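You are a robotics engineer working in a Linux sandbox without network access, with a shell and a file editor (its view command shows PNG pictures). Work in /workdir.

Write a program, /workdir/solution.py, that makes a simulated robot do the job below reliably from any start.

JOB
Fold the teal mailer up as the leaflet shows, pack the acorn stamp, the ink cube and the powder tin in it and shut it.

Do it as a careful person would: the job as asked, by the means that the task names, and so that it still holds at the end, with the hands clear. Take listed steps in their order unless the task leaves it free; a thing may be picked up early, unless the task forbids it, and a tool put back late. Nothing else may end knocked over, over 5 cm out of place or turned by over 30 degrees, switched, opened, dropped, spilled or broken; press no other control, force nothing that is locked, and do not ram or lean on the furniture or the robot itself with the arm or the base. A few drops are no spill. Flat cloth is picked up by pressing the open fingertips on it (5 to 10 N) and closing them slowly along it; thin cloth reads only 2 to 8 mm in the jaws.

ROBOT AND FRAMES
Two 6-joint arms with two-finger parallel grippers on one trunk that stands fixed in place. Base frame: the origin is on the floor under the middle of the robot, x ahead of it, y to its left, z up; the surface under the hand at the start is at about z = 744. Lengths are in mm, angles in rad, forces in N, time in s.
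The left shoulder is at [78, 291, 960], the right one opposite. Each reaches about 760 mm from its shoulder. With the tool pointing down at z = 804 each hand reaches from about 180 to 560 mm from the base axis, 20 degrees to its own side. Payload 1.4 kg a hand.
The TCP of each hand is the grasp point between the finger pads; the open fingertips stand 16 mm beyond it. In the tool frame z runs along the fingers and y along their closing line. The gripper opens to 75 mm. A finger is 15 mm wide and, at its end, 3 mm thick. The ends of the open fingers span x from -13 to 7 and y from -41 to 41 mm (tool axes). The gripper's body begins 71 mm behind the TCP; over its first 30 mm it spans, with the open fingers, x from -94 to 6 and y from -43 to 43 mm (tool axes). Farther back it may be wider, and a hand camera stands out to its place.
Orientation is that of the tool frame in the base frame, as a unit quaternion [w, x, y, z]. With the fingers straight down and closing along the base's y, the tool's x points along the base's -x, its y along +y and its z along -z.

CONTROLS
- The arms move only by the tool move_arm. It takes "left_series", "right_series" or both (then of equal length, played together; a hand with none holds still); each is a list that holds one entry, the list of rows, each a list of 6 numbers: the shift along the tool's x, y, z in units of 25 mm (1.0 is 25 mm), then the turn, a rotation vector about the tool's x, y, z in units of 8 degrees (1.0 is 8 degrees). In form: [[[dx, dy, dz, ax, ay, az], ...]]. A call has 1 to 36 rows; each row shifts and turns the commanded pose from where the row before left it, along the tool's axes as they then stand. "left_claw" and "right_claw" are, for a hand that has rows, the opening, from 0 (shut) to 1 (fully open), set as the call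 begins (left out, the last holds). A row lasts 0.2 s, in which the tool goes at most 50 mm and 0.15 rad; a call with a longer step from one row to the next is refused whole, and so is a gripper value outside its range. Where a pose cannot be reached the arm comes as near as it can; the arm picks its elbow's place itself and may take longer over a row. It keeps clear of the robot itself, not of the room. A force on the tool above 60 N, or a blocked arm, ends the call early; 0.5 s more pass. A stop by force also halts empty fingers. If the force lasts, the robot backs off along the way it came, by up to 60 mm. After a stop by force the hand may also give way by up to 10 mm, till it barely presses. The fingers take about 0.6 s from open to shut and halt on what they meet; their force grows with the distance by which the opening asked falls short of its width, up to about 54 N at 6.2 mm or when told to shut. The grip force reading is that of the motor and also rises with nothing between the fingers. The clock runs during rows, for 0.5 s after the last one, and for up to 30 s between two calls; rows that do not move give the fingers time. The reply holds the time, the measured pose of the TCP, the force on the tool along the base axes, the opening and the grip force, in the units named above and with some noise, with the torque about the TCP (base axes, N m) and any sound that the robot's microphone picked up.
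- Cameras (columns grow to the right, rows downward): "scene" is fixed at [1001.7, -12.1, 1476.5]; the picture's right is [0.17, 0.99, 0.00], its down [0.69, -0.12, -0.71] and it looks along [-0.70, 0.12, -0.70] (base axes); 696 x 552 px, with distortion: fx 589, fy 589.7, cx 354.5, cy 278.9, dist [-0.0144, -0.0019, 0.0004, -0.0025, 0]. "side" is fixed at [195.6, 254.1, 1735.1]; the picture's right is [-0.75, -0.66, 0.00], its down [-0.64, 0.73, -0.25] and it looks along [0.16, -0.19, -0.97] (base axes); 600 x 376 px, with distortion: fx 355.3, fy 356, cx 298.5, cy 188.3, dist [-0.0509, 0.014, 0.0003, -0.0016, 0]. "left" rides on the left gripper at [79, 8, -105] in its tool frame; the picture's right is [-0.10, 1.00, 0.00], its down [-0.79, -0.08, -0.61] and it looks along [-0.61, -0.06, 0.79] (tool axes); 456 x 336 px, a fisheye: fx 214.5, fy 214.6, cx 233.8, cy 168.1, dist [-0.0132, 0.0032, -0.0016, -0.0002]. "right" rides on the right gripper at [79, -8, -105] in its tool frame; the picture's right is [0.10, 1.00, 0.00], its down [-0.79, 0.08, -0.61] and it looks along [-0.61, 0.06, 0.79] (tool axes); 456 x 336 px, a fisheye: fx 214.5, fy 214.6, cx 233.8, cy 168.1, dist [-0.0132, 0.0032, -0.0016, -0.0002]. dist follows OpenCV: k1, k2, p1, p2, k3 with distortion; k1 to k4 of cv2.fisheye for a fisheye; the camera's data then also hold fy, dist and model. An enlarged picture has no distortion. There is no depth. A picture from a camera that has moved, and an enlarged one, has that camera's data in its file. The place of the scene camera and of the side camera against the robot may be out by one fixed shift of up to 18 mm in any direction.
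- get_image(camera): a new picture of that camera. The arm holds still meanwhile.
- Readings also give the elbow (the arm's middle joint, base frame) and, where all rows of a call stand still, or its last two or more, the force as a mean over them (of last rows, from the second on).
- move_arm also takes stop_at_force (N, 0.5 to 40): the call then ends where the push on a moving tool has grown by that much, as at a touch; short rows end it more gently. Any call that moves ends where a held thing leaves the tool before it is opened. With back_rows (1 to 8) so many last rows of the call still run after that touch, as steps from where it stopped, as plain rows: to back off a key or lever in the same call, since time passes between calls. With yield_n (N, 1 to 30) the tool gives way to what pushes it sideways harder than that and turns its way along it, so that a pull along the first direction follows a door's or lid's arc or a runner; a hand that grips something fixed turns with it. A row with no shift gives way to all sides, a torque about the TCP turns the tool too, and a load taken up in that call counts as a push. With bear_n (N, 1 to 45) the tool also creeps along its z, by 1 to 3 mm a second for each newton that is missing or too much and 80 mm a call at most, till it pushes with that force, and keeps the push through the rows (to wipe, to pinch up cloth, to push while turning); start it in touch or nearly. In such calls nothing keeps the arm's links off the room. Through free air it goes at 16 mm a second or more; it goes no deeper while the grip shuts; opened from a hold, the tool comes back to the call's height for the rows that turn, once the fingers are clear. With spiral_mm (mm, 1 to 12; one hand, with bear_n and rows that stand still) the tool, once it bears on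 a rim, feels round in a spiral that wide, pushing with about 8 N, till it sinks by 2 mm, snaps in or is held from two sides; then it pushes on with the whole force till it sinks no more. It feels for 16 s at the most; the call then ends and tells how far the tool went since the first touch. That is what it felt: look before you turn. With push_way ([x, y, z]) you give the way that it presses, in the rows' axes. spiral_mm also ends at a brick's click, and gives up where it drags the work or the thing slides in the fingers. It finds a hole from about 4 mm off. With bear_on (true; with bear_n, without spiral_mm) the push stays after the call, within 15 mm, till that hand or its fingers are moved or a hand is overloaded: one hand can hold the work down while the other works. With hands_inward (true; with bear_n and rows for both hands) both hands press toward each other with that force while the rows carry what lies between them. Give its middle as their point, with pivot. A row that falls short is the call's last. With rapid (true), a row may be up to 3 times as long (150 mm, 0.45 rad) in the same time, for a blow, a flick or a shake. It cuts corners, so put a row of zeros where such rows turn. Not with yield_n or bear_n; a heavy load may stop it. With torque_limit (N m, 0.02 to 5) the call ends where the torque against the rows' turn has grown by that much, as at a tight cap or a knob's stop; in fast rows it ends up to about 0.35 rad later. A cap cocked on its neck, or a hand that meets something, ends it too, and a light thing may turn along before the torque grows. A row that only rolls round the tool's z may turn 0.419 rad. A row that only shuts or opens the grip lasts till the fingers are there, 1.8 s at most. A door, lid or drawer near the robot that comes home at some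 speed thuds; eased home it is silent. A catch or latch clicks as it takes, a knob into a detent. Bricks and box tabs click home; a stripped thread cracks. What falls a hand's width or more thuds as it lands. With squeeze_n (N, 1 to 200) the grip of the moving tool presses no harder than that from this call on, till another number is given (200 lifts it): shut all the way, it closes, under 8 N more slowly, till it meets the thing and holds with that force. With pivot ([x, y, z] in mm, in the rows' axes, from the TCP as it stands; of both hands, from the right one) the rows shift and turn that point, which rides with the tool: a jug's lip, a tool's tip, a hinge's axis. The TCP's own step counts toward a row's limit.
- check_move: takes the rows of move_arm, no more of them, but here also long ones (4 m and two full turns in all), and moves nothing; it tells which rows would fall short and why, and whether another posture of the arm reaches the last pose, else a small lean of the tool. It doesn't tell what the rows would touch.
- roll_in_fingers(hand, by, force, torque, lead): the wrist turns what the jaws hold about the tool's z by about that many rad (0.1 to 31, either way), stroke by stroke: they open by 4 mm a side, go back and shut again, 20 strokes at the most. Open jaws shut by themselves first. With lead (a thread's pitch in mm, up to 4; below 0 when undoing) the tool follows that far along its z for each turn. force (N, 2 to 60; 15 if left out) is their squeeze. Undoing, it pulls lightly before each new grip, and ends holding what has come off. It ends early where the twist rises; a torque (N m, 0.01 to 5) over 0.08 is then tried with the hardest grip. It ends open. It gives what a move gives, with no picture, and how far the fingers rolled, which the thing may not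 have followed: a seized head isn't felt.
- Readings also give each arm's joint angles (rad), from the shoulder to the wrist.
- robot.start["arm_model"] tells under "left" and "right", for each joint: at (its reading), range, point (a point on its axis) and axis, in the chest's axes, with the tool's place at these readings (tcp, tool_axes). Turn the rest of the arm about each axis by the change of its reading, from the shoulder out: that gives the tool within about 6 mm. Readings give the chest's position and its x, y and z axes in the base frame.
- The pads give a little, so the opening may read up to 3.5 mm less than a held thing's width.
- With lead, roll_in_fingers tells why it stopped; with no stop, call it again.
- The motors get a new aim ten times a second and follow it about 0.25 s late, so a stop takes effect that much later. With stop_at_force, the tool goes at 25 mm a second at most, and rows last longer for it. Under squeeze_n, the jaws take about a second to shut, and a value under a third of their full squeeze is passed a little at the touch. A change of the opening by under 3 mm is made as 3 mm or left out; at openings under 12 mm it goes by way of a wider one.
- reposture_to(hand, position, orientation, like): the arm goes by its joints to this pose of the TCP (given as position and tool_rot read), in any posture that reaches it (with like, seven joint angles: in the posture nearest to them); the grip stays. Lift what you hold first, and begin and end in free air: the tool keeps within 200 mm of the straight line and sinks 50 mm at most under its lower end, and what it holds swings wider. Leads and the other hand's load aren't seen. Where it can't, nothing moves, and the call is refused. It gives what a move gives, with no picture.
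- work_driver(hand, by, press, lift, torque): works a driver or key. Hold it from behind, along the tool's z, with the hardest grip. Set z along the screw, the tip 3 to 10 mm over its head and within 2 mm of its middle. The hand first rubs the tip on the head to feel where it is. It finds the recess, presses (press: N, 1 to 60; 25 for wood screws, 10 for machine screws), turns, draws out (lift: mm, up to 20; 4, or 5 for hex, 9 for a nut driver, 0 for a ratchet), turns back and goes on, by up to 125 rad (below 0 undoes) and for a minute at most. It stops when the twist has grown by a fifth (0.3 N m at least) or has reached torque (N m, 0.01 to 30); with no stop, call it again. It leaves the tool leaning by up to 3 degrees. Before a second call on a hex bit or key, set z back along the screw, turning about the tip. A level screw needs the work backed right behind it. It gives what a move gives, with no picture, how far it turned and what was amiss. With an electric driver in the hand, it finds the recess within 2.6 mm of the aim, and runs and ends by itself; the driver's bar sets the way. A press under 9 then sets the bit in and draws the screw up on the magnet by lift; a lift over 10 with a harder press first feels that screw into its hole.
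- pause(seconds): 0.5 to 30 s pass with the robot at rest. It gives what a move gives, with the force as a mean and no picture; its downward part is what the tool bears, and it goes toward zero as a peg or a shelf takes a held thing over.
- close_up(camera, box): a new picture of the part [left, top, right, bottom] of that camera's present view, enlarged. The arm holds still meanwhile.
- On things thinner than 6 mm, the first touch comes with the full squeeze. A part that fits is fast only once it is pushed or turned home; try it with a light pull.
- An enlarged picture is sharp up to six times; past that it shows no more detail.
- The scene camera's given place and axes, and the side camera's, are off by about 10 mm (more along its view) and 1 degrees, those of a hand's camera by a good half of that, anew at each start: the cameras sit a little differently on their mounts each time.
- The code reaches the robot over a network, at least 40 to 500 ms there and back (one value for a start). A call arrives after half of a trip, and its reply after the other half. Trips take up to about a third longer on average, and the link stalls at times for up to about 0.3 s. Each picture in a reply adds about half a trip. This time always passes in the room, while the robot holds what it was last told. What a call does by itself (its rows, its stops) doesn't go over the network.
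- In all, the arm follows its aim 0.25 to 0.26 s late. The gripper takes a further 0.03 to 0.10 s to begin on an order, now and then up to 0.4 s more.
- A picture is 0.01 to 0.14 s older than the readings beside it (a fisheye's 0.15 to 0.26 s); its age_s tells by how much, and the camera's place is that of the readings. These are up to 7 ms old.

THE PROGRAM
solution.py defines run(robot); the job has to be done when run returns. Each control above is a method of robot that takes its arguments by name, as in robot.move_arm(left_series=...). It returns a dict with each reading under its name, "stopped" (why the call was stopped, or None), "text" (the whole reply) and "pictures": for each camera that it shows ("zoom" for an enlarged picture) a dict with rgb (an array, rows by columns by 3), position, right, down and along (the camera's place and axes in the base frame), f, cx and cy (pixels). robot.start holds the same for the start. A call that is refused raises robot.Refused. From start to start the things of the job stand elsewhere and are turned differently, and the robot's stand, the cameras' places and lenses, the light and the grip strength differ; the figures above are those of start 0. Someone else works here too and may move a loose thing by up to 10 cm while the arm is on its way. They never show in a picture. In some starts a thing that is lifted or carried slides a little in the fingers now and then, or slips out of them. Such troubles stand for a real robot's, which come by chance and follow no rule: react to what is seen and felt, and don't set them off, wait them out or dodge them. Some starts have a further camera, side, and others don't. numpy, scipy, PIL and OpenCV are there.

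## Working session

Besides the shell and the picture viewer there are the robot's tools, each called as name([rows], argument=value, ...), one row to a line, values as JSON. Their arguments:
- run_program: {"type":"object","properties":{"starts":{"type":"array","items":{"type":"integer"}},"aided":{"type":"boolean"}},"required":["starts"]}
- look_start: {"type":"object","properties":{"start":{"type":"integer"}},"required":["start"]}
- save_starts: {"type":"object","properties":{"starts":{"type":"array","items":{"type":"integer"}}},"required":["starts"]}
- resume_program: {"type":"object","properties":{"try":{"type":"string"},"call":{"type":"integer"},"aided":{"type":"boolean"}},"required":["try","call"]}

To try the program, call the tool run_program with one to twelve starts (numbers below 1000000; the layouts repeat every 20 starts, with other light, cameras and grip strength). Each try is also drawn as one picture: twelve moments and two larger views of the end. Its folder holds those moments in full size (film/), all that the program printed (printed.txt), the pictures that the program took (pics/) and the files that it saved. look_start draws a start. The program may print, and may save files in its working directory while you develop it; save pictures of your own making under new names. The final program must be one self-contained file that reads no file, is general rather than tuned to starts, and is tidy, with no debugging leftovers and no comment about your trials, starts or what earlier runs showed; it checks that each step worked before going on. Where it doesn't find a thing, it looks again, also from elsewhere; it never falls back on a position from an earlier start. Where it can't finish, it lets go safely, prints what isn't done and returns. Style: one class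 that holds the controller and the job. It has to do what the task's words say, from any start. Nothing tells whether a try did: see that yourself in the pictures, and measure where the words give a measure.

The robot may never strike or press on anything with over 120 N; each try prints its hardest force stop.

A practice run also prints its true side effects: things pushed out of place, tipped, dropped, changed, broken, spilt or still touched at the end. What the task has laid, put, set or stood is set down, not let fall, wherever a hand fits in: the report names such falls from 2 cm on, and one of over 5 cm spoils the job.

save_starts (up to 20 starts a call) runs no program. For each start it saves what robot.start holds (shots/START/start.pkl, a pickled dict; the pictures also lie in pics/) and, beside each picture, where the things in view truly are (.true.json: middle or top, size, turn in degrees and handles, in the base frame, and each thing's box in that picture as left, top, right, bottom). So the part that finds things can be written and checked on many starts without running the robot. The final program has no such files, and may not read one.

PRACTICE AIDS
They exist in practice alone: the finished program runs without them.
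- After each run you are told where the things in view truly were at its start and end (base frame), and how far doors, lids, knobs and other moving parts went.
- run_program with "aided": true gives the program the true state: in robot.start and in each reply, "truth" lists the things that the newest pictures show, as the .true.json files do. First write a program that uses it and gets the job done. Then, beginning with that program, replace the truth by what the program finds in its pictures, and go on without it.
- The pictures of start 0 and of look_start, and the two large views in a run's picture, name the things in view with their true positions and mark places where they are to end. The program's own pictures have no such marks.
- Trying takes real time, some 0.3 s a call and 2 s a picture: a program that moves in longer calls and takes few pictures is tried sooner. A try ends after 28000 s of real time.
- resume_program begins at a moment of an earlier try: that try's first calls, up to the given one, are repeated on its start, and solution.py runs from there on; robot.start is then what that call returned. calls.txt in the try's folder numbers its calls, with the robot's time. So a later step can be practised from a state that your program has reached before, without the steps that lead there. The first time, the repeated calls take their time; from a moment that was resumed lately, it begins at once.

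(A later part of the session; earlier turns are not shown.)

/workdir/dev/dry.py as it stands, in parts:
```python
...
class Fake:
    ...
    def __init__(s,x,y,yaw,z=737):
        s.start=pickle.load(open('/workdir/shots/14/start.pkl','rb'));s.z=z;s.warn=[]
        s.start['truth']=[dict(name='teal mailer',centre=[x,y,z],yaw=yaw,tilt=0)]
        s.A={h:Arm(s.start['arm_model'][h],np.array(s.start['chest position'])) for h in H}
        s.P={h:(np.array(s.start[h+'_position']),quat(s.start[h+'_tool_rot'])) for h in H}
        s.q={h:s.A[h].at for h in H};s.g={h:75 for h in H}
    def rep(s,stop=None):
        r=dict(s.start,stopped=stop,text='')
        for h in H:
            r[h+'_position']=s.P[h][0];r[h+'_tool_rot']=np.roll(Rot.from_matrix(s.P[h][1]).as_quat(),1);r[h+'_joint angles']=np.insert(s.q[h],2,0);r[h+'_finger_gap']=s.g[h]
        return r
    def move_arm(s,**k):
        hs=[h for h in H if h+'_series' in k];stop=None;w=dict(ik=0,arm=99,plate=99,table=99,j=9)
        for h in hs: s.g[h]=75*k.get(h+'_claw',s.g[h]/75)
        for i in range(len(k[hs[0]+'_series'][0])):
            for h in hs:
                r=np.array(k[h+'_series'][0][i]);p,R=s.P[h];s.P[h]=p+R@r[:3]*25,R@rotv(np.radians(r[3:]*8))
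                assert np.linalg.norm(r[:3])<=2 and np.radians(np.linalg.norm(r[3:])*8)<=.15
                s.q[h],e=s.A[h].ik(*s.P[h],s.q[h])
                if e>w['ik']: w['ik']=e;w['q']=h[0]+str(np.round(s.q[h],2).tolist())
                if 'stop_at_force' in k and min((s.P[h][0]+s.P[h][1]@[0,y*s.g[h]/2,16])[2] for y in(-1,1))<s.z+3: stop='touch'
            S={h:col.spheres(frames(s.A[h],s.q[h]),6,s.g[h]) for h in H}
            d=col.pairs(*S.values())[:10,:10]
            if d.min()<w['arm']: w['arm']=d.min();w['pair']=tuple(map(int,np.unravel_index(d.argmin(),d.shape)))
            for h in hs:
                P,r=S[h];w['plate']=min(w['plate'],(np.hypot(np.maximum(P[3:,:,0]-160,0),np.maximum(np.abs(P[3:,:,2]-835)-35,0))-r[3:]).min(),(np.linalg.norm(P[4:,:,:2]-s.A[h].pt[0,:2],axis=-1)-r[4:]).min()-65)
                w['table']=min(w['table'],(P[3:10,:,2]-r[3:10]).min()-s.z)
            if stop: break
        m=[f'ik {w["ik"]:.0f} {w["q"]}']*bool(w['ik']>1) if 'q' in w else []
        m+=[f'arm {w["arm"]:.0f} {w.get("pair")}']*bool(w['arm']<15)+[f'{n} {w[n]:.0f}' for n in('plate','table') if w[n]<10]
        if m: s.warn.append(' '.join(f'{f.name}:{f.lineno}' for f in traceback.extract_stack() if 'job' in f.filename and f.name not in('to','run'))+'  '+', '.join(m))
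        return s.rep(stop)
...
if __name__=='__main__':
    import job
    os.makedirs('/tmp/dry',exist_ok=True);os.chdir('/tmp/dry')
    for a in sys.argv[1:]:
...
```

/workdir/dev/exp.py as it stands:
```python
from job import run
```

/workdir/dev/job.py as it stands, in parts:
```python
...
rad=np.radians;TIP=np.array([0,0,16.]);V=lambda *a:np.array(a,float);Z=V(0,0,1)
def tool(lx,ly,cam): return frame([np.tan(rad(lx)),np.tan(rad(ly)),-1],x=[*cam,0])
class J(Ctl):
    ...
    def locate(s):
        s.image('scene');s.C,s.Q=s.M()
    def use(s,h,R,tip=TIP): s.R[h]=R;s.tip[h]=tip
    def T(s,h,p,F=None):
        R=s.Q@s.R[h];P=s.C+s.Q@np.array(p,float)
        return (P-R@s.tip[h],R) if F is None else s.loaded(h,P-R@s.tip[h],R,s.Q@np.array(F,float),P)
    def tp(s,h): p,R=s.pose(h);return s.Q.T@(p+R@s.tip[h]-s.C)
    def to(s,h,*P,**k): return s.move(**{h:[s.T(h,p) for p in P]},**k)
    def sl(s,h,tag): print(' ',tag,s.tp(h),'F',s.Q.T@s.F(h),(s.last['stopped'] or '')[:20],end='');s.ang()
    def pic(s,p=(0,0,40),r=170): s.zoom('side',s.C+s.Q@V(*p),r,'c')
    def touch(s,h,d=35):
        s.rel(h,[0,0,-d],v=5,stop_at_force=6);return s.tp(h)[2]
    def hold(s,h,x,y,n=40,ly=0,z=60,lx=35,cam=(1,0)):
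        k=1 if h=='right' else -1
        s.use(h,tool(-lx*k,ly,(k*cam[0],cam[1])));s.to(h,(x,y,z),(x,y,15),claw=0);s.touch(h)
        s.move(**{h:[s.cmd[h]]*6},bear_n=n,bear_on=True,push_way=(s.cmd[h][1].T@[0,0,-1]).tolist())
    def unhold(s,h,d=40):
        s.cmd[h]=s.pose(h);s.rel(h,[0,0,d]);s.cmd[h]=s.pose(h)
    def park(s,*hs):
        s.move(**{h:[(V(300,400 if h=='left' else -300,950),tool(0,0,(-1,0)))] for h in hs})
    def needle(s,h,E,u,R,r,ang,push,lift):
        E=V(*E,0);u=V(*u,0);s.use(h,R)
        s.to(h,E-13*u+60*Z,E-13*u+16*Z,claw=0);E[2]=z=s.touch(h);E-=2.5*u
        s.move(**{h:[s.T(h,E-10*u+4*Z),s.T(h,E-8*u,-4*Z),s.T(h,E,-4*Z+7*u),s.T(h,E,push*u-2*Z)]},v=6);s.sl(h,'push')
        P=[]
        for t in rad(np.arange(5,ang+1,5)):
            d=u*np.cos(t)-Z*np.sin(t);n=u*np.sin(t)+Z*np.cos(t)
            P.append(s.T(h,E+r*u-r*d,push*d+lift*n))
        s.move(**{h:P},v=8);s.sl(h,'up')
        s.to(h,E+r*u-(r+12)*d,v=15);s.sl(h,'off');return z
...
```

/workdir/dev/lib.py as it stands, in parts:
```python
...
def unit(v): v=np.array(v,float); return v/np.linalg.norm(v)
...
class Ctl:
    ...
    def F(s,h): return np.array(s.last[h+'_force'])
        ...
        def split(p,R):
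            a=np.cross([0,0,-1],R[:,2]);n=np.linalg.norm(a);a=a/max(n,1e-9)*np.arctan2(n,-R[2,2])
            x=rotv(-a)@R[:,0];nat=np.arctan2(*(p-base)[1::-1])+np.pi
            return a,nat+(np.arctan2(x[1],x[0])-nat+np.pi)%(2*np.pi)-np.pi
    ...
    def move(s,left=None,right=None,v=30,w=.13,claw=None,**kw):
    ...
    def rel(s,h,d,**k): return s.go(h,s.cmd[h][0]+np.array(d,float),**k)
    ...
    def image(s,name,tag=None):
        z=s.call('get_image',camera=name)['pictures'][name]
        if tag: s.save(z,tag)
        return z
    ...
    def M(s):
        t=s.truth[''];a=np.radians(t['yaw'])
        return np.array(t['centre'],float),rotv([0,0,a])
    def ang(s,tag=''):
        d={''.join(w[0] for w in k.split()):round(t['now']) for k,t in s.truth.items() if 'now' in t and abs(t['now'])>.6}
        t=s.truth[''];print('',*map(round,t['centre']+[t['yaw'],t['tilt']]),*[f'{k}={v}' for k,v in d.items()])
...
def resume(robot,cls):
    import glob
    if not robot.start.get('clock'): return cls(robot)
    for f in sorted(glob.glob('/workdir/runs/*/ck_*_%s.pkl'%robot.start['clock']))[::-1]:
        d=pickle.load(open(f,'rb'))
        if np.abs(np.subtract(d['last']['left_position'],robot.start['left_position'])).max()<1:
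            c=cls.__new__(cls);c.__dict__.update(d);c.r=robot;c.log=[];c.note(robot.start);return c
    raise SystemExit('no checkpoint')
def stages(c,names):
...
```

run_program(starts=[14], aided=true)

```text
start 14: the program ran to its end; ended at 98 s after 51 calls; force stops 0; side effects: so mailer right inner is still touched; picture: runs/028_start14/film.png
truly, at the start (base frame, mm): teal mailer middle [374.0, 121.0, 737.0], turned -84.0 degrees; acorn stamp middle [485.0, -214.0, 753.0], turned 34.0 degrees; teal mailer inside top [378.0, 121.0, 738.0], turned -84.0 degrees; ink cube middle [522.0, -275.0, 751.0], turned 20.0 degrees; powder tin middle [549.0, -341.0, 752.0], turned 38.0 degrees; teal mailer front wall middle [292.0, 112.0, 737.0], turned to 0.0 degrees (shut 90.0, open 0.0); teal mailer right front ear middle [305.0, -3.0, 737.0], turned to -0.0 degrees (shut 90.0, open 0.0); teal mailer right outer wall middle [387.0, -3.0, 737.0], turned to -0.0 degrees (shut 90.0, open 0.0); teal mailer back wall middle [457.0, 130.0, 737.0], turned to -0.0 degrees (shut 90.0, open 0.0); teal mailer right wall top middle [390.0, -36.0, 737.0], turned to 0.0 degrees (shut 90.0, open 0.0); teal mailer left front ear middle [280.0, 228.0, 737.0], turned to -0.0 degrees (shut 90.0, open 0.0); teal mailer left outer wall middle [361.0, 245.0, 737.0], turned to -0.0 degrees (shut 90.0, open 0.0); teal mailer right back ear middle [467.0, 14.0, 737.0], turned to 0.0 degrees (shut 90.0, open 0.0); teal mailer right inner wall middle [394.0, -67.0, 737.0], turned to 0.0 degrees (shut 90.0, open 0.0); teal mailer left wall top middle [357.0, 277.0, 737.0], turned to 0.0 degrees (shut 90.0, open 0.0); teal mailer left back ear middle [443.0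, 245.0, 737.0], turned to 0.0 degrees (shut 90.0, open 0.0)
truly, at the end (base frame, mm): teal mailer middle [375.0, 124.0, 737.0], turned -85.0 degrees; acorn stamp middle [485.0, -214.0, 753.0], turned 34.0 degrees; teal mailer inside top [379.0, 125.0, 738.0], turned -85.0 degrees; ink cube middle [522.0, -275.0, 751.0], turned 20.0 degrees; powder tin middle [549.0, -341.0, 752.0], turned 38.0 degrees; teal mailer right inner wall middle [393.0, -64.0, 737.0], turned to 0.2 degrees (shut 90.0, open 0.0); teal mailer right wall top middle [390.0, -32.0, 737.0], turned to -0.1 degrees (shut 90.0, open 0.0); teal mailer right outer wall middle [387.0, 0.0, 737.0], turned to -0.0 degrees (shut 90.0, open 0.0); teal mailer right back ear middle [467.0, 16.0, 737.0], turned to 0.0 degrees (shut 90.0, open 0.0); teal mailer right front ear middle [305.0, 1.0, 737.0], turned to 0.0 degrees (shut 90.0, open 0.0); teal mailer left inner wall middle [358.0, 313.0, 737.0], turned to -0.0 degrees (shut 90.0, open 0.0); teal mailer left wall top middle [361.0, 281.0, 737.0], turned to -0.0 degrees (shut 90.0, open 0.0); teal mailer left outer wall middle [364.0, 249.0, 737.0], turned to 0.1 degrees (shut 90.0, open 0.0); teal mailer left back ear middle [446.0, 247.0, 737.0], turned to 0.0 degrees (shut 90.0, open 0.0); teal mailer left front ear middle [283.0, 232.0, 737.0], turned to 0.0 degrees (shut 90.0, open 0.0); teal mailer right lid wing middle [550.0, 34.0, 737.0], turned to -0.1 degrees (shut 90.0, open 0.0)
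truly, parts that move: teal mailer front wall turns from 90 (shut) to 0 (open) degrees: 0 at the start, 0 to 0.9 on the way, 0.9 at the end; teal mailer right front ear turns from 90 (shut) to 0 (open) degrees: -0 at the start, -0 to -0 on the way, 0 at the end; teal mailer right outer wall turns from 90 (shut) to 0 (open) degrees: -0 at the start, -0 to -0 on the way, -0 at the end; teal mailer back wall turns from 90 (shut) to 0 (open) degrees: -0 at the start, -0 to -0 on the way, -0 at the end; teal mailer right wall top turns from 90 (shut) to 0 (open) degrees: 0 at the start, -0.1 to 0 on the way, -0.1 at the end; teal mailer left front ear turns from 90 (shut) to 0 (open) degrees: -0 at the start, -0 to -0 on the way, 0 at the end; teal mailer left outer wall turns from 90 (shut) to 0 (open) degrees: -0 at the start, -0 to 0.1 on the way, 0.1 at the end; teal mailer right back ear turns from 90 (shut) to 0 (open) degrees: 0 at the start, 0 to 0 on the way, 0 at the end
== front from call 1
  push [ -48.3 -110.8   -1.3] F [ 0.7 -8.2  0.1]  374 121 737 -84 0
  up [-40.7 -41.6  51.5] F [-2.1 -3.7  0.3]  375 122 737 -85 0 fw=1
  off [-50.3 -67.1  66.8] F [ 1.4  1.9 -0.1]  375 123 737 -85 0 fw=1
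  90 [-47.  -41.   44.8] F [-0.4 -1.8  0. ]  375 123 737 -85 0 fw=1
  150 [-51.2 -17.5  23.6] F [-0.5 -2.   1. ]  375 123 737 -85 0 fw=1
  170 [-52.7 -18.    9. ] F [-1.3 -1.9  0.3]  375 123 737 -85 0 fw=1
  180 [-52.7 -19.    4.1] F [-2.3 -4.7 13.7]  375 123 737 -85 0 fw=1
  70 [-50.  -77.6  36. ] F [-0.1  2.2 -0.9]  375 123 737 -85 0 fw=1
  done [-49.5 -85.7  99.7] F [ 1.2  0.5 -1.5]  375 123 737 -85 0 fw=1
 375 123 737 -85 0 fw=1
== back1 from call 18
  push [-106.4  203.7   -2.8] F [0.2 7.8 4.4]  375 124 737 -85 0 fw=1
  up [-110.9   72.3  132.4] F [-0.   2.2  0.2]  375 124 737 -85 0 fw=1 llw=1
  off [-107.1   97.8  153.5] F [-0.3 -3.5 -0.6]  375 124 737 -85 0 fw=1 llw=1
 375 124 737 -85 0 fw=1 llw=1
== back2 from call 31
  60 [-100.1  124.   102.7] F [-0.3  5.8 -1.3]  375 124 737 -85 0 fw=1 llw=1
  90 [-100.    50.3  122.6] F [-0.9  3.9 -0.1]  375 124 737 -85 0 fw=1 llw=1
  120 [-101.4  -11.5  107.7] F [-0.1  2.6 -0.1]  375 124 737 -85 0 fw=1 llw=1
  145 [-102.1  -50.3   73.4] F [-0.2 -0.2  0.5]  375 124 737 -85 0 fw=1 llw=1
  slid [-60.3  11.1  31.1] F [-1.  -3.   0.9]  375 124 737 -85 0 fw=1 llw=1
  20 [-60.1   7.6  20.1] F [-0.5 -1.   1.8]  375 124 737 -85 0 fw=1 llw=1
  12 [-60.9   7.2  12. ] F [-0.1 -1.6  0.9]  375 124 737 -85 0 fw=1 llw=1
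  5 [-60.8   7.2   5.3] F [-0.8  0.1  0.2]  375 124 737 -85 0 fw=1 llw=1
  done [-190.1    0.1  100.3] F [ 1.4 -0.  -1.5]  375 124 737 -85 0 fw=1 llw=1
 375 124 737 -85 0 fw=1 llw=1
== end at call 51
```

```bash
cd /workdir && cat > dev/t_needle.py <<'E'
from job import *
def trial(s,h,E,u,r,tilt,cam,claw,push,lift,angs,names):
    s.C,s.Q=s.M();u=V(*u,0);E=V(*E,0);R=tool(tilt*u[0],tilt*u[1],cam)
    s.use(h,R,TIP+V(0,(-37.5*claw if claw else 2.5)*np.sign(R[:,1]@u),0))
    s.to(h,E-12*u+50*Z,E-12*u+14*Z,claw=claw);E[2]=z=s.touch(h);down=3;s.image(h)
    s.move(left=[s.T(h,E-11*u+4*Z),s.T(h,E-9*u,-down*Z),s.T(h,E,-down*Z+(down+3)*u),s.T(h,E,push*u-down/2*Z)],v=6)
    o='z0 %.1f'%z+str((s.tp(h)-E)[1:])
    for t in rad(angs):
        d=u*np.cos(t)-Z*np.sin(t);n=u*np.sin(t)+Z*np.cos(t)
        s.move(left=[s.T(h,E+r*u-r*d,push*d+lift*min(1,t/.17)*n)],v=8);F=s.Q.T@s.F(h);e=s.tp(h)-E-r*u
        o+=' |%.0f '%np.degrees(np.arctan2(e[2],-e@u))+','.join('%.1f'%s.truth[n]['now'] for n in names)+' F%.0f,%.0f'%(-F@d,-F@n)
    s.to(h,E+r*u-(r+15)*d);print(tilt,claw,push,o,end='');s.ang()
def run(robot):
    s=J(robot);h='left';s.park(*H);s.hold('right',60,-5,45)
    trial(s,h,(-100,205),(0,-1),151,5,(1,0),0,7,1.5,[2,4,6,8,10,13,16,20],['back wall','lid','left lid wing'])
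    s.to(h,(-150,0,100));s.unhold('right');s.hold('right',55,42,45,-5,back=.2)
    for k in range(3): trial(s,h,(-50,-111.5),(0,1),57.5,10,(-1,0),.5,14,4,[5,9,12,15,18,22,26,30],['front wall'])
E
python - <<'E'
s=open('/workdir/dev/job.py').read()
s=s.replace("cam=(1,0)):\n        k=","cam=(1,0),back=0):\n        k=").replace("push_way=(s.cmd[h][1].T@[0,0,-1])","push_way=(s.cmd[h][1].T@s.Q@unit([0,-back,-1]))")
open('/workdir/dev/job.py','w').write(s)
E
echo "from t_needle import run" > dev/exp.py; cd dev; python - <<'E'
import dry,t_needle,collections
E
```

```text
(no output)
```

run_program(starts=[14], aided=true)

```text
start 14: the program crashed; ended at 14 s after 6 calls; force stops 0; side effects: so mailer is still touched; picture: runs/029_start14/film.png
truly, at the start (base frame, mm): teal mailer middle [374.0, 121.0, 737.0], turned -84.0 degrees; acorn stamp middle [485.0, -214.0, 753.0], turned 34.0 degrees; teal mailer inside top [378.0, 121.0, 738.0], turned -84.0 degrees; ink cube middle [522.0, -275.0, 751.0], turned 20.0 degrees; powder tin middle [549.0, -341.0, 752.0], turned 38.0 degrees; teal mailer front wall middle [292.0, 112.0, 737.0], turned to 0.0 degrees (shut 90.0, open 0.0); teal mailer right front ear middle [305.0, -3.0, 737.0], turned to -0.0 degrees (shut 90.0, open 0.0); teal mailer right outer wall middle [387.0, -3.0, 737.0], turned to -0.0 degrees (shut 90.0, open 0.0); teal mailer back wall middle [457.0, 130.0, 737.0], turned to -0.0 degrees (shut 90.0, open 0.0); teal mailer right wall top middle [390.0, -36.0, 737.0], turned to 0.0 degrees (shut 90.0, open 0.0); teal mailer left front ear middle [280.0, 228.0, 737.0], turned to -0.0 degrees (shut 90.0, open 0.0); teal mailer left outer wall middle [361.0, 245.0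, 737.0], turned to -0.0 degrees (shut 90.0, open 0.0); teal mailer right back ear middle [467.0, 14.0, 737.0], turned to 0.0 degrees (shut 90.0, open 0.0); teal mailer right inner wall middle [394.0, -67.0, 737.0], turned to 0.0 degrees (shut 90.0, open 0.0); teal mailer left wall top middle [357.0, 277.0, 737.0], turned to 0.0 degrees (shut 90.0, open 0.0); teal mailer left back ear middle [443.0, 245.0, 737.0], turned to 0.0 degrees (shut 90.0, open 0.0)
truly, at the end (base frame, mm): teal mailer middle [374.0, 121.0, 737.0], turned -84.0 degrees; acorn stamp middle [485.0, -214.0, 753.0], turned 34.0 degrees; teal mailer inside top [378.0, 122.0, 738.0], turned -84.0 degrees; ink cube middle [522.0, -275.0, 751.0], turned 20.0 degrees; powder tin middle [549.0, -341.0, 752.0], turned 38.0 degrees; teal mailer right outer wall middle [387.0, -3.0, 737.0], turned to 0.0 degrees (shut 90.0, open 0.0); teal mailer left lid wing middle [527.0, 244.0, 737.0], turned to -0.0 degrees (shut 90.0, open 0.0); teal mailer right wall top middle [390.0, -35.0, 737.0], turned to -0.0 degrees (shut 90.0, open 0.0); teal mailer right front ear middle [305.0, -3.0, 737.0], turned to 0.0 degrees (shut 90.0, open 0.0); teal mailer right back ear middle [467.0, 14.0, 737.0], turned to 0.0 degrees (shut 90.0, open 0.0); teal mailer front wall middle [292.0, 112.0, 737.0], turned to 0.0 degrees (shut 90.0, open 0.0); teal mailer back wall middle [457.0, 130.0, 737.0], turned to 0.0 degrees (shut 90.0, open 0.0); teal mailer right inner wall middle [394.0, -67.0, 737.0], turned to -0.0 degrees (shut 90.0, open 0.0); teal mailer tuck flap middle [615.0, 147.0, 737.0], turned to -0.0 degrees (shut 90.0, open 0.0); teal mailer lid middle [537.0, 138.0, 737.0], turned to -0.0 degrees (shut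 90.0, open 0.0); teal mailer left back ear middle [443.0, 245.0, 737.0], turned to -0.0 degrees (shut 90.0, open 0.0)
truly, parts that move: teal mailer front wall turns from 90 (shut) to 0 (open) degrees: 0 at the start, 0 to 0 on the way, 0 at the end; teal mailer right front ear turns from 90 (shut) to 0 (open) degrees: -0 at the start, -0 to -0 on the way, 0 at the end; teal mailer right outer wall turns from 90 (shut) to 0 (open) degrees: -0 at the start, -0 to -0 on the way, 0 at the end; teal mailer back wall turns from 90 (shut) to 0 (open) degrees: -0 at the start, -0 to -0 on the way, 0 at the end; teal mailer right wall top turns from 90 (shut) to 0 (open) degrees: 0 at the start, 0 to 0 on the way, -0 at the end; teal mailer left front ear turns from 90 (shut) to 0 (open) degrees: -0 at the start, -0 to -0 on the way, -0 at the end; teal mailer left outer wall turns from 90 (shut) to 0 (open) degrees: -0 at the start, -0 to -0 on the way, -0 at the end; teal mailer right back ear turns from 90 (shut) to 0 (open) degrees: 0 at the start, 0 to 0 on the way, 0 at the end
!! unreachable left 8.7 [0.02, 1.48, 0.24, 1.49, 1.56, 1.7]
!! 6 left hand  n: row 15 (row 15: joint 4 at its end (1 is at the shoulder); short by 13.0 mm and 0.052 rad)
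Traceback (most recent call last):
  File "/workdir/dev/t_needle.py", line 15, in run
    trial(s,h,(-100,205),(0,-1),151,5,(1,0),0,7,1.5,[2,4,6,8,10,13,16,20],['back wall','lid','left lid wing'])
    ~~~~~^^^^^^^^^^^^^^^^^^^^^^^^^^^^^^^^^^^^^^^^^^^^^^^^^^^^^^^^^^^^^^^^^^^^^^^^^^^^^^^^^^^^^^^^^^^^^^^^^^^^^
  File "/workdir/dev/t_needle.py", line 5, in trial
    s.to(h,E-12*u+50*Z,E-12*u+14*Z,claw=claw);E[2]=z=s.touch(h);down=3;s.image(h)
    ~~~~^^^^^^^^^^^^^^^^^^^^^^^^^^^^^^^^^^^^^
  File "/workdir/dev/job.py", line 14, in to
    def to(s,h,*P,**k): return s.move(**{h:[s.T(h,p) for p in P]},**k)
                               ~~~~~~^^^^^^^^^^^^^^^^^^^^^^^^^^^^^^^^^
  File "/workdir/dev/lib.py", line 76, in move
    if 'out of reach' in l: print('!!',s.n,l[:10],l[55:230]);raise Blocked()
                                                             ^^^^^^^^^^^^^^^
lib.Blocked
```

```bash
cd /workdir/dev; sed -i "s/151,5,(1,0)/151,-8,(1,0)/" t_needle.py
python - <<'E'
s=open('dry.py').read()
s=s.replace("    import job\n","    import exp as job\n").replace("if 'job' in f.filename and","if ('job' in f.filename or 't_' in f.filename) and")
s=s.replace("yaw=yaw,tilt=0)]","yaw=yaw,tilt=0)]+[dict(name=n,now=0) for n in ['front wall','back wall','lid','tuck flap']+[a+b for a in('left ','right ') for b in('lid wing','front ear','back ear','outer wall','wall top','inner wall')]]")
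open('dry.py','w').write(s)
E
python dry.py 374,121,-84
```

```text
## 374,121,-84
```

run_program(starts=[14], aided=true)

```text
start 14: the program ran to its end; ended at 83 s after 62 calls; force stops 0; side effects: so mailer is still touched; picture: runs/030_start14/film.png
truly, at the start (base frame, mm): teal mailer middle [374.0, 121.0, 737.0], turned -84.0 degrees; acorn stamp middle [485.0, -214.0, 753.0], turned 34.0 degrees; teal mailer inside top [378.0, 121.0, 738.0], turned -84.0 degrees; ink cube middle [522.0, -275.0, 751.0], turned 20.0 degrees; powder tin middle [549.0, -341.0, 752.0], turned 38.0 degrees; teal mailer front wall middle [292.0, 112.0, 737.0], turned to 0.0 degrees (shut 90.0, open 0.0); teal mailer right front ear middle [305.0, -3.0, 737.0], turned to -0.0 degrees (shut 90.0, open 0.0); teal mailer right outer wall middle [387.0, -3.0, 737.0], turned to -0.0 degrees (shut 90.0, open 0.0); teal mailer back wall middle [457.0, 130.0, 737.0], turned to -0.0 degrees (shut 90.0, open 0.0); teal mailer right wall top middle [390.0, -36.0, 737.0], turned to 0.0 degrees (shut 90.0, open 0.0); teal mailer left front ear middle [280.0, 228.0, 737.0], turned to -0.0 degrees (shut 90.0, open 0.0); teal mailer left outer wall middle [361.0, 245.0, 737.0], turned to -0.0 degrees (shut 90.0, open 0.0); teal mailer right back ear middle [467.0, 14.0, 737.0], turned to 0.0 degrees (shut 90.0, open 0.0); teal mailer right inner wall middle [394.0, -67.0, 737.0], turned to 0.0 degrees (shut 90.0, open 0.0); teal mailer left wall top middle [357.0, 277.0, 737.0], turned to 0.0 degrees (shut 90.0, open 0.0); teal mailer left back ear middle [443.0, 245.0, 737.0], turned to 0.0 degrees (shut 90.0, open 0.0)
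truly, at the end (base frame, mm): teal mailer middle [386.0, 132.0, 737.0], turned -91.0 degrees; acorn stamp middle [485.0, -214.0, 753.0], turned 34.0 degrees; teal mailer inside top [390.0, 132.0, 738.0], turned -91.0 degrees; ink cube middle [522.0, -275.0, 751.0], turned 20.0 degrees; powder tin middle [549.0, -341.0, 752.0], turned 38.0 degrees; teal mailer right back ear middle [465.0, 14.0, 737.0], turned to 0.0 degrees (shut 90.0, open 0.0); teal mailer right outer wall middle [383.0, 7.0, 737.0], turned to 0.0 degrees (shut 90.0, open 0.0); teal mailer front wall middle [303.0, 134.0, 737.0], turned to -0.0 degrees (shut 90.0, open 0.0); teal mailer back wall middle [469.0, 130.0, 737.0], turned to 0.0 degrees (shut 90.0, open 0.0); teal mailer left front ear middle [307.0, 250.0, 737.0], turned to 0.0 degrees (shut 90.0, open 0.0); teal mailer right wall top middle [382.0, -25.0, 737.0], turned to -0.0 degrees (shut 90.0, open 0.0); teal mailer right lid wing middle [548.0, 23.0, 737.0], turned to -0.0 degrees (shut 90.0, open 0.0); teal mailer right inner wall middle [381.0, -57.0, 737.0], turned to -0.0 degrees (shut 90.0, open 0.0); teal mailer right front ear middle [302.0, 18.0, 737.0], turned to 0.0 degrees (shut 90.0, open 0.0); teal mailer lid middle [550.0, 128.0, 737.0], turned to -0.0 degrees (shut 90.0, open 0.0); teal mailer left outer wall middle [389.0, 257.0, 737.0], turned to 0.3 degrees (shut 90.0, open 0.0)
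truly, parts that move: teal mailer front wall turns from 90 (shut) to 0 (open) degrees: 0 at the start, 0 to 0.6 on the way, -0 at the end; teal mailer right front ear turns from 90 (shut) to 0 (open) degrees: -0 at the start, -0 to -0 on the way, 0 at the end; teal mailer right outer wall turns from 90 (shut) to 0 (open) degrees: -0 at the start, -0 to -0 on the way, 0 at the end; teal mailer back wall turns from 90 (shut) to 0 (open) degrees: -0 at the start, -0 to 11.5 on the way, 0 at the end; teal mailer right wall top turns from 90 (shut) to 0 (open) degrees: 0 at the start, 0 to 0 on the way, -0 at the end; teal mailer left front ear turns from 90 (shut) to 0 (open) degrees: -0 at the start, -0 to -0 on the way, 0 at the end; teal mailer left outer wall turns from 90 (shut) to 0 (open) degrees: -0 at the start, -0 to 0.3 on the way, 0.3 at the end; teal mailer right back ear turns from 90 (shut) to 0 (open) degrees: 0 at the start, 0 to 0 on the way, 0 at the end
-8 0 7 z0 -2.0[-4.9 -1.4] |1 0.7,0.5,0.7 F3,0 |2 1.5,1.3,1.2 F9,1 |5 2.9,2.6,2.1 F12,3 |7 4.1,3.5,2.8 F8,2 |9 5.3,4.5,3.6 F7,2 |12 7.1,6.3,4.1 F4,0 |15 9.1,7.8,4.1 F8,3 |19 11.5,10.0,4.1 F6,2 374 122 737 -84 0 llw=1 l=-1
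10 0.5 14 z0 0.1[13.   2.6] |74 -0.0 F-1,3 |93 -0.0 F-0,3 |94 -0.0 F-0,2 |94 -0.0 F-0,1 |94 -0.0 F-1,2 |97 -0.0 F1,0 |97 -0.0 F0,2 |98 -0.0 F-1,1 379 126 737 -87 0 llw=1
10 0.5 14 z0 -0.0[10.5  2.9] |76 -0.0 F-0,0 |99 -0.0 F-0,2 |99 -0.0 F-0,2 |100 -0.0 F-1,1 |99 -0.0 F-0,1 |99 -0.0 F-1,2 |100 -0.0 F0,1 |99 -0.0 F-1,1 382 129 737 -89 0 llw=1
10 0.5 14 z0 0.2[10.3  1.9] |84 -0.0 F-1,1 |102 -0.0 F1,1 |102 -0.0 F0,1 |102 -0.0 F-0,1 |102 -0.0 F0,2 |102 -0.0 F-1,1 |103 -0.0 F1,1 |102 -0.0 F0,1 386 132 737 -91 0 llw=1
```

```bash
cd /workdir/dev; python - <<'E'
s=open('t_needle.py').read()
s=s[:s.index('def run')]+'''def run(robot):
    s=J(robot);h='left';s.park(*H);s.hold('right',55,42,45,-5)
    trial(s,h,(-55,-111.5),(0,1),57.5,-6,(-1,0),0,9,4,[4,8,11,14,17,20,24,28,33,40,48,56,65,75],['front wall'])
    s.to(h,(-150,0,100));s.unhold('right');s.hold('right',60,-5,45)
    trial(s,h,(-100,205),(0,-1),151,-8,(1,0),0,6,2,[5,10,15,20,24,28,33,40,48,56,65],['back wall','lid','left lid wing'])
'''
s=s.replace("*n)],v=8)","*n)],v=2)").replace("down=3","down=4")
open('t_needle.py','w').write(s)
E
python dry.py 374,121,-84
```

```text
## 374,121,-84
trial:10  arm 14 (6, 6)
```

run_program(starts=[14], aided=true)

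```text
start 14: the program ran to its end; ended at 80 s after 45 calls; force stops 0; side effects: so mailer is still touched; picture: runs/031_start14/film.png
truly, at the start (base frame, mm): teal mailer middle [374.0, 121.0, 737.0], turned -84.0 degrees; acorn stamp middle [485.0, -214.0, 753.0], turned 34.0 degrees; teal mailer inside top [378.0, 121.0, 738.0], turned -84.0 degrees; ink cube middle [522.0, -275.0, 751.0], turned 20.0 degrees; powder tin middle [549.0, -341.0, 752.0], turned 38.0 degrees; teal mailer front wall middle [292.0, 112.0, 737.0], turned to 0.0 degrees (shut 90.0, open 0.0); teal mailer right front ear middle [305.0, -3.0, 737.0], turned to -0.0 degrees (shut 90.0, open 0.0); teal mailer right outer wall middle [387.0, -3.0, 737.0], turned to -0.0 degrees (shut 90.0, open 0.0); teal mailer back wall middle [457.0, 130.0, 737.0], turned to -0.0 degrees (shut 90.0, open 0.0); teal mailer right wall top middle [390.0, -36.0, 737.0], turned to 0.0 degrees (shut 90.0, open 0.0); teal mailer left front ear middle [280.0, 228.0, 737.0], turned to -0.0 degrees (shut 90.0, open 0.0); teal mailer left outer wall middle [361.0, 245.0, 737.0], turned to -0.0 degrees (shut 90.0, open 0.0); teal mailer right back ear middle [467.0, 14.0, 737.0], turned to 0.0 degrees (shut 90.0, open 0.0); teal mailer right inner wall middle [394.0, -67.0, 737.0], turned to 0.0 degrees (shut 90.0, open 0.0); teal mailer left wall top middle [357.0, 277.0, 737.0], turned to 0.0 degrees (shut 90.0, open 0.0); teal mailer left back ear middle [443.0, 245.0, 737.0], turned to 0.0 degrees (shut 90.0, open 0.0)
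truly, at the end (base frame, mm): teal mailer middle [376.0, 125.0, 737.0], turned -85.0 degrees; acorn stamp middle [485.0, -214.0, 753.0], turned 34.0 degrees; teal mailer inside top [380.0, 126.0, 738.0], turned -85.0 degrees; ink cube middle [522.0, -275.0, 751.0], turned 20.0 degrees; powder tin middle [549.0, -341.0, 752.0], turned 38.0 degrees; teal mailer right outer wall middle [387.0, 1.0, 737.0], turned to 0.0 degrees (shut 90.0, open 0.0); teal mailer right wall top middle [390.0, -32.0, 737.0], turned to -0.0 degrees (shut 90.0, open 0.0); teal mailer right front ear middle [305.0, 2.0, 737.0], turned to 0.0 degrees (shut 90.0, open 0.0); teal mailer right back ear middle [468.0, 17.0, 737.0], turned to 0.0 degrees (shut 90.0, open 0.0); teal mailer front wall middle [294.0, 118.0, 737.0], turned to 0.9 degrees (shut 90.0, open 0.0); teal mailer right inner wall middle [393.0, -63.0, 737.0], turned to -0.0 degrees (shut 90.0, open 0.0); teal mailer back wall middle [459.0, 133.0, 737.0], turned to 0.0 degrees (shut 90.0, open 0.0); teal mailer right lid wing middle [550.0, 34.0, 737.0], turned to -0.0 degrees (shut 90.0, open 0.0); teal mailer left lid wing middle [531.0, 245.0, 737.0], turned to -0.0 degrees (shut 90.0, open 0.0); teal mailer left back ear middle [447.0, 248.0, 737.0], turned to 0.0 degrees (shut 90.0, open 0.0); teal mailer lid middle [540.0, 140.0, 737.0], turned to -0.0 degrees (shut 90.0, open 0.0)
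truly, parts that move: teal mailer front wall turns from 90 (shut) to 0 (open) degrees: 0 at the start, 0 to 3 on the way, 0.9 at the end; teal mailer right front ear turns from 90 (shut) to 0 (open) degrees: -0 at the start, -0 to -0 on the way, 0 at the end; teal mailer right outer wall turns from 90 (shut) to 0 (open) degrees: -0 at the start, -0 to -0 on the way, 0 at the end; teal mailer back wall turns from 90 (shut) to 0 (open) degrees: -0 at the start, -0 to -0 on the way, 0 at the end; teal mailer right wall top turns from 90 (shut) to 0 (open) degrees: 0 at the start, 0 to 0 on the way, -0 at the end; teal mailer left front ear turns from 90 (shut) to 0 (open) degrees: -0 at the start, -0 to -0 on the way, 0 at the end; teal mailer left outer wall turns from 90 (shut) to 0 (open) degrees: -0 at the start, -0 to 0.2 on the way, 0.1 at the end; teal mailer right back ear turns from 90 (shut) to 0 (open) degrees: 0 at the start, 0 to 0 on the way, 0 at the end
-6 0 9 z0 -1.4[ 3.4 -0.4] |4 3.0 F6,2 |27 0.9 F-1,1 |37 0.9 F0,0 |47 0.9 F-0,1 |55 0.9 F-1,1 |59 0.9 F-1,0 |67 0.9 F1,1 |73 0.9 F-1,1 |80 0.9 F-1,0 |87 0.9 F-1,1 |93 0.9 F0,0 |97 0.9 F-1,0 |101 0.9 F0,1 |106 0.9 F1,1 376 124 737 -85 0 fw=1
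-8 0 6 z0 12.6[-35.2  -8.2] |3 0.0,-0.0,0.0 F0,2 |10 0.0,-0.0,0.0 F6,3 |16 0.0,-0.0,0.0 F0,2 |22 0.0,-0.0,0.0 F4,1 |28 0.0,-0.0,0.0 F2,1 |33 0.0,-0.0,0.0 F2,2 |39 0.0,-0.0,0.0 F2,1 |47 0.0,-0.0,0.0 F3,3 |56 0.0,-0.0,0.0 F3,2 |65 0.0,-0.0,-0.0 F1,3 |74 0.0,-0.0,-0.0 F2,2 376 125 737 -85 0 fw=1
```

```bash
cd /workdir
cd dev; python - <<'E'
s=open('job.py').read()
a=s.index('    def touch(');b=s.index('    def hold(')
s=s[:a]+'''    def touch(s,h):
        z=s.tp(h)[2];s.rel(h,[0,0,-z-1],v=6);c=-1
        for _ in range(8):
            z=s.tp(h)[2];s.rel(h,[0,0,-3]);c-=3
            if z-s.tp(h)[2]<1.3: break
        z=s.tp(h)[2];return z+.15*(z-c)
'''+s[b:]
a=s.index('    def needle(')
s=s[:a]+'''    def pad(s,h,R,u,claw):
        s.use(h,R,TIP+V(0,-37.5*claw*np.sign(R[:2,1]@u),0))
    def needle(s,h,E,u,cam,r,ang,push,lift):
        s.pad(h,tool(8*u[0],8*u[1],cam),u,.7);E=V(*E,0);u=V(*u,0)
        s.to(h,E-11*u+60*Z,E-11*u+12*Z,claw=.7);E[2]=z=s.touch(h)
        s.move(**{h:[s.T(h,E-11*u+3*Z),s.T(h,E-9*u,-4*Z),s.T(h,E,-4*Z+7*u),s.T(h,E,push*u-2*Z)]},v=6);s.sl(h,'push %.1f'%z)
        P=[]
        for t in rad(np.arange(2,ang+1,2)):
            d=u*np.cos(t)-Z*np.sin(t);n=u*np.sin(t)+Z*np.cos(t)
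            P.append(s.T(h,E+r*u-r*d,push*d+lift*n))
        s.move(**{h:P},v=8);s.sl(h,'up')
        s.to(h,E+r*u-(r+12)*d,v=15);s.sl(h,'off');return z
    def sweep(s,h,O,u,r,a,b,deep,lift,R=None,gap=0,**k):
        """O hinge point, u way from the flat edge to the hinge, r edge radius"""
        O=V(*O,0);u=V(*u,0);P=[]
        for t in np.linspace(a,b,int(abs(a-b)/8)+2):
            t=rad(t);d=u*np.cos(t)-Z*np.sin(t);n=u*np.sin(t)+Z*np.cos(t)
            f=s.R[h][:,2];f=unit(u*(f@u)+Z*f[2])
            p=O-(r+gap)*d+deep*(f if f@n<0 else d)-1.5*n
            P.append(s.T(h,p,lift*n+lift*max(0,np.cos(t))*d))
        s.move(**{h:P},v=15,**k);s.sl(h,b)
    def front0(s):
        h='left';s.park(*H);s.hold('right',30,85,40,5)
        s.needle(h,(-45,-111.5),(0,1),(-1,0),165.5,56,8,2)
    def front1(s):
        h='left';X=-45;s.pad(h,tool(0,28,(-1,0)),(0,1),.6)
        s.sweep(h,(X,54),(0,1),165.5,56,14,0,0,gap=14,claw=.6)
        s.sweep(h,(X,54),(0,1),165.5,14,56,26,2)
        def W(b,g):
            s.use(h,tool(0,90-g,(-1,0)));b,g=rad([b,g]);return s.T(h,(X,54-108*np.cos(b)-31*np.cos(g),108*np.sin(b)+31*np.sin(g)))
        s.move(left=[W(62,62)]*4,claw=0);s.sl(h,'pinch')
        s.move(left=[W(b,g) for b,g in zip(np.linspace(60,28,5),np.linspace(62,80,5))],v=15);s.sl(h,'half');s.unhold('right',30);s.to('right',(200,30,120))
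        s.move(left=[W(b,g) for b,g in zip(np.linspace(24,0,4),np.linspace(82,90,4))],v=15);s.sl(h,'flat');s.pic()
    def front2(s):
        h='left';X=-45;s.locate();s.hold('right',70,35,25,0)
        s.move(left=[s.cmd[h]]*3,claw=.4);s.pad(h,tool(20,10,(-1,0)),(0,1),.4)
        for a,b in (80,150),(150,170),(170,178): s.sweep(h,(X,-54),(0,1),57.5,a,b,16,4)
        s.sweep(h,(X,-54),(0,1),57.5,170,70,16,0);s.to(h,(X,-75,100));s.sl(h,'done')
    def back1(s):
        h='left';s.unhold('right');s.locate();s.hold('right',60,-5,25)
        s.use(h,tool(15,0,(1,0)));s.to(h,(-110,100,150),(-110,215,150),(-107,215,25),claw=0)
        s.image('right','r')
        for a,b in (18,40),(40,60),(60,80): s.sweep(h,(-100,54),(0,-1),151,a,b,25,2)
    def back2(s):
        h='left';s.unhold('right');s.hold('right',180,0,30)
        for a,b in (80,120),(120,145): s.sweep(h,(-100,54),(0,-1),151,a,b,25,2)
        s.pic();t=rad(147)
        s.to(h,*[(x,54+r*np.cos(t),4+r*np.sin(t)) for x,r in((-65,115),(-60,50))],v=10);s.sl(h,'slid')
        for z in 20,12,5: s.to(h,(-60,8,z),v=5);s.sl(h,z)
        s.pic();s.image('right','r')
        s.to(h,(-60,12,35),(-170,0,60),(-190,0,100),v=15);s.sl(h,'done');s.pic();s.image('right','r')
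def run(robot):
    stages(resume(robot,J),'front0 front1 front2 back1 back2'.split())
'''
open('job.py','w').write(s)
s=open('dry.py').read()
s=s.replace("r[h+'_position']=s.P[h][0];","r[h+'_position']=s.P[h][0]+[0,0,max(0,s.z-min((s.P[h][0]+s.P[h][1]@[0,y*s.g[h]/2,16])[2] for y in(-1,1)))];")
open('dry.py','w').write(s)
E
echo "from job import run" > exp.py;python dry.py 374,121,-84
```

```text
## 374,121,-84
front2:65 hold:25  arm -11 (4, 6)
front2:65 hold:25 touch:18  arm 5 (6, 6)
front2:65 hold:25 touch:20  arm 6 (6, 6)
front2:65 hold:26  arm 6 (6, 6)
front2:66  arm 6 (6, 6)
front2:67 sweep:51  arm 13 (6, 6)
back1:71  ik 16 l[-0.08, 1.18, 0.36, 1.54, 1.31, 1.59]
```

```bash
cd /workdir/dev; python - <<'E'
s=open('job.py').read()
s=s.replace("""s.locate();s.hold('right',70,35,25,0)
        s.move(left=[s.cmd[h]]*3,claw=.4);s.pad(h,tool(20,10,(-1,0)),(0,1),.4)
""","""s.move(left=[s.cmd[h]]*3,claw=.4);s.locate()
        s.pad(h,tool(22,10,(-1,0)),(0,1),.4);s.to(h,(X,-75,25));s.hold('right',70,35,25,0)
""").replace("(-110,100,150),(-110,215,150),(-107,215,25)","(-180,0,110),(-175,210,35),(-107,210,25)")
open('job.py','w').write(s)
E
python dry.py 374,121,-84
```

```text
## 374,121,-84
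```

run_program(starts=[14], aided=true)

```text
start 14: the program ran to its end; ended at 82 s after 48 calls; force stops 0; side effects: so mailer is still touched; picture: runs/032_start14/film.png
truly, at the start (base frame, mm): teal mailer middle [374.0, 121.0, 737.0], turned -84.0 degrees; acorn stamp middle [485.0, -214.0, 753.0], turned 34.0 degrees; teal mailer inside top [378.0, 121.0, 738.0], turned -84.0 degrees; ink cube middle [522.0, -275.0, 751.0], turned 20.0 degrees; powder tin middle [549.0, -341.0, 752.0], turned 38.0 degrees; teal mailer front wall middle [292.0, 112.0, 737.0], turned to 0.0 degrees (shut 90.0, open 0.0); teal mailer right front ear middle [305.0, -3.0, 737.0], turned to -0.0 degrees (shut 90.0, open 0.0); teal mailer right outer wall middle [387.0, -3.0, 737.0], turned to -0.0 degrees (shut 90.0, open 0.0); teal mailer back wall middle [457.0, 130.0, 737.0], turned to -0.0 degrees (shut 90.0, open 0.0); teal mailer right wall top middle [390.0, -36.0, 737.0], turned to 0.0 degrees (shut 90.0, open 0.0); teal mailer left front ear middle [280.0, 228.0, 737.0], turned to -0.0 degrees (shut 90.0, open 0.0); teal mailer left outer wall middle [361.0, 245.0, 737.0], turned to -0.0 degrees (shut 90.0, open 0.0); teal mailer right back ear middle [467.0, 14.0, 737.0], turned to 0.0 degrees (shut 90.0, open 0.0); teal mailer right inner wall middle [394.0, -67.0, 737.0], turned to 0.0 degrees (shut 90.0, open 0.0); teal mailer left wall top middle [357.0, 277.0, 737.0], turned to 0.0 degrees (shut 90.0, open 0.0); teal mailer left back ear middle [443.0, 245.0, 737.0], turned to 0.0 degrees (shut 90.0, open 0.0)
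truly, at the end (base frame, mm): teal mailer middle [409.0, 136.0, 737.0], turned -97.0 degrees; acorn stamp middle [485.0, -214.0, 753.0], turned 34.0 degrees; teal mailer inside top [413.0, 135.0, 738.0], turned -97.0 degrees; ink cube middle [522.0, -275.0, 751.0], turned 20.0 degrees; powder tin middle [549.0, -341.0, 752.0], turned 38.0 degrees; teal mailer right outer wall middle [394.0, 12.0, 737.0], turned to 0.5 degrees (shut 90.0, open 0.0); teal mailer right front ear middle [326.0, 28.0, 760.0], turned to -0.6 degrees (shut 90.0, open 0.0); teal mailer right wall top middle [391.0, -21.0, 737.0], turned to -0.0 degrees (shut 90.0, open 0.0); teal mailer right back ear middle [475.0, 11.0, 747.0], turned to 1.0 degrees (shut 90.0, open 0.0); teal mailer left lid wing middle [578.0, 222.0, 776.0], turned to 0.2 degrees (shut 90.0, open 0.0); teal mailer front wall middle [339.0, 144.0, 761.0], turned to 56.0 degrees (shut 90.0, open 0.0); teal mailer back wall middle [490.0, 126.0, 747.0], turned to 20.8 degrees (shut 90.0, open 0.0); teal mailer right inner wall middle [387.0, -52.0, 738.0], turned to -0.0 degrees (shut 90.0, open 0.0); teal mailer left back ear middle [502.0, 242.0, 747.0], turned to 0.5 degrees (shut 90.0, open 0.0); teal mailer right lid wing middle [553.0, 12.0, 776.0], turned to 0.2 degrees (shut 90.0, open 0.0); teal mailer left inner wall middle [431.0, 324.0, 737.0], turned to -0.0 degrees (shut 90.0, open 0.0)
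truly, parts that move: teal mailer front wall turns from 90 (shut) to 0 (open) degrees: 0 at the start, -0.3 to 107.2 on the way, 56 at the end; teal mailer right front ear turns from 90 (shut) to 0 (open) degrees: -0 at the start, -0.6 to -0 on the way, -0.6 at the end; teal mailer right outer wall turns from 90 (shut) to 0 (open) degrees: -0 at the start, -0 to 4.5 on the way, 0.5 at the end; teal mailer back wall turns from 90 (shut) to 0 (open) degrees: -0 at the start, -0 to 53.9 on the way, 20.8 at the end; teal mailer right wall top turns from 90 (shut) to 0 (open) degrees: 0 at the start, 0 to 0 on the way, -0 at the end; teal mailer left front ear turns from 90 (shut) to 0 (open) degrees: -0 at the start, -1.3 to -0 on the way, -1.3 at the end; teal mailer left outer wall turns from 90 (shut) to 0 (open) degrees: -0 at the start, -0 to 3.8 on the way, 0.1 at the end; teal mailer right back ear turns from 90 (shut) to 0 (open) degrees: 0 at the start, -0.6 to 1 on the way, 1 at the end
== front0 from call 1
  push -0.9 [ -44.4 -107.3   -0.2] F [-0.3 -9.3  3.7]  374 121 737 -84 0
  up [-46.7 -34.6 135.9] F [-3.  -7.3  1.6]  395 124 779 -84 52 fw=10 row=4 bw=51 low=3
  off [-46.3 -43.5 146.6] F [ 1.6  1.1 -0.7]  376 122 752 -84 16 row=3 bw=16 low=3 rbe=1
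 377 122 752 -84 16 row=3 bw=16 low=3 rbe=1
== front1 from call 13
  14 [ -45.8 -120.3   42.8] F [-0.4 -0.2  1.5]  377 122 752 -84 16 row=3 bw=16 low=3 rbe=1
  56 [-46.4 -25.9 113.2] F [-1.1 -2.9 -3.2]  395 125 780 -84 52 fw=8 row=4 bw=52 low=4
  pinch [-46.2 -17.1 119.2] F [ 2.7 -0.3  0.1]  398 125 782 -84 55 fw=10 row=4 bw=54 low=4 l=1
  half [-45.6 -43.2  82.6] F [-1.1 -2.8  2.6]  381 123 763 -84 29 fw=50 row=4 bw=29 low=3 rbe=1 l=1
  flat [-43.2 -52.1  31.3] F [ 0.  -2.7  2.2]  378 121 738 -82 1 fw=89 row=1 bw=23 lfe=-1 low=1 rbe=1 l=1
 378 121 738 -82 1 fw=89 row=1 bw=23 lfe=-1 low=1 rbe=1 l=1
== front2 from call 22
  150 [-47.9 -27.9  20.3] F [-1.1 -4.3  5.8]  398 130 737 -90 0 fw=107 row=1 bw=21 lfe=-1 rbe=1 l=1
  170 [-49.8 -33.1   5.6] F [-0.5 -4.7  7.2]  398 130 737 -90 0 fw=104 row=1 bw=21 lfe=-1 rbe=1 l=1
  178 [-51.1 -38.   -2. ] F [-0.3 -4.6  4.2]  398 130 737 -90 0 fw=90 row=1 bw=21 lfe=-1 rbe=1 l=1
  70 [-45.4 -72.1  37.2] F [ 0.3  2.6 -0.3]  409 136 737 -97 0 fw=56 bw=21 lfe=-1 rbe=1
  done [-45.9 -76.1  99.1] F [ 0.5  0.7 -1.6]  409 136 737 -97 0 fw=56 bw=21 lfe=-1 rbe=1
 409 136 737 -97 0 fw=56 bw=21 lfe=-1 rbe=1
== back1 from call 38
!! unreachable left 58.5 [-0.01, 1.33, 0.53, 1.27, 1.31, 1.45]
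!! 47 left hand  n: row 32 (row 32: joint 4 at its end (1 is at the shoulder); short by 25.0 mm and 0.0 rad)
== end at call 48
```

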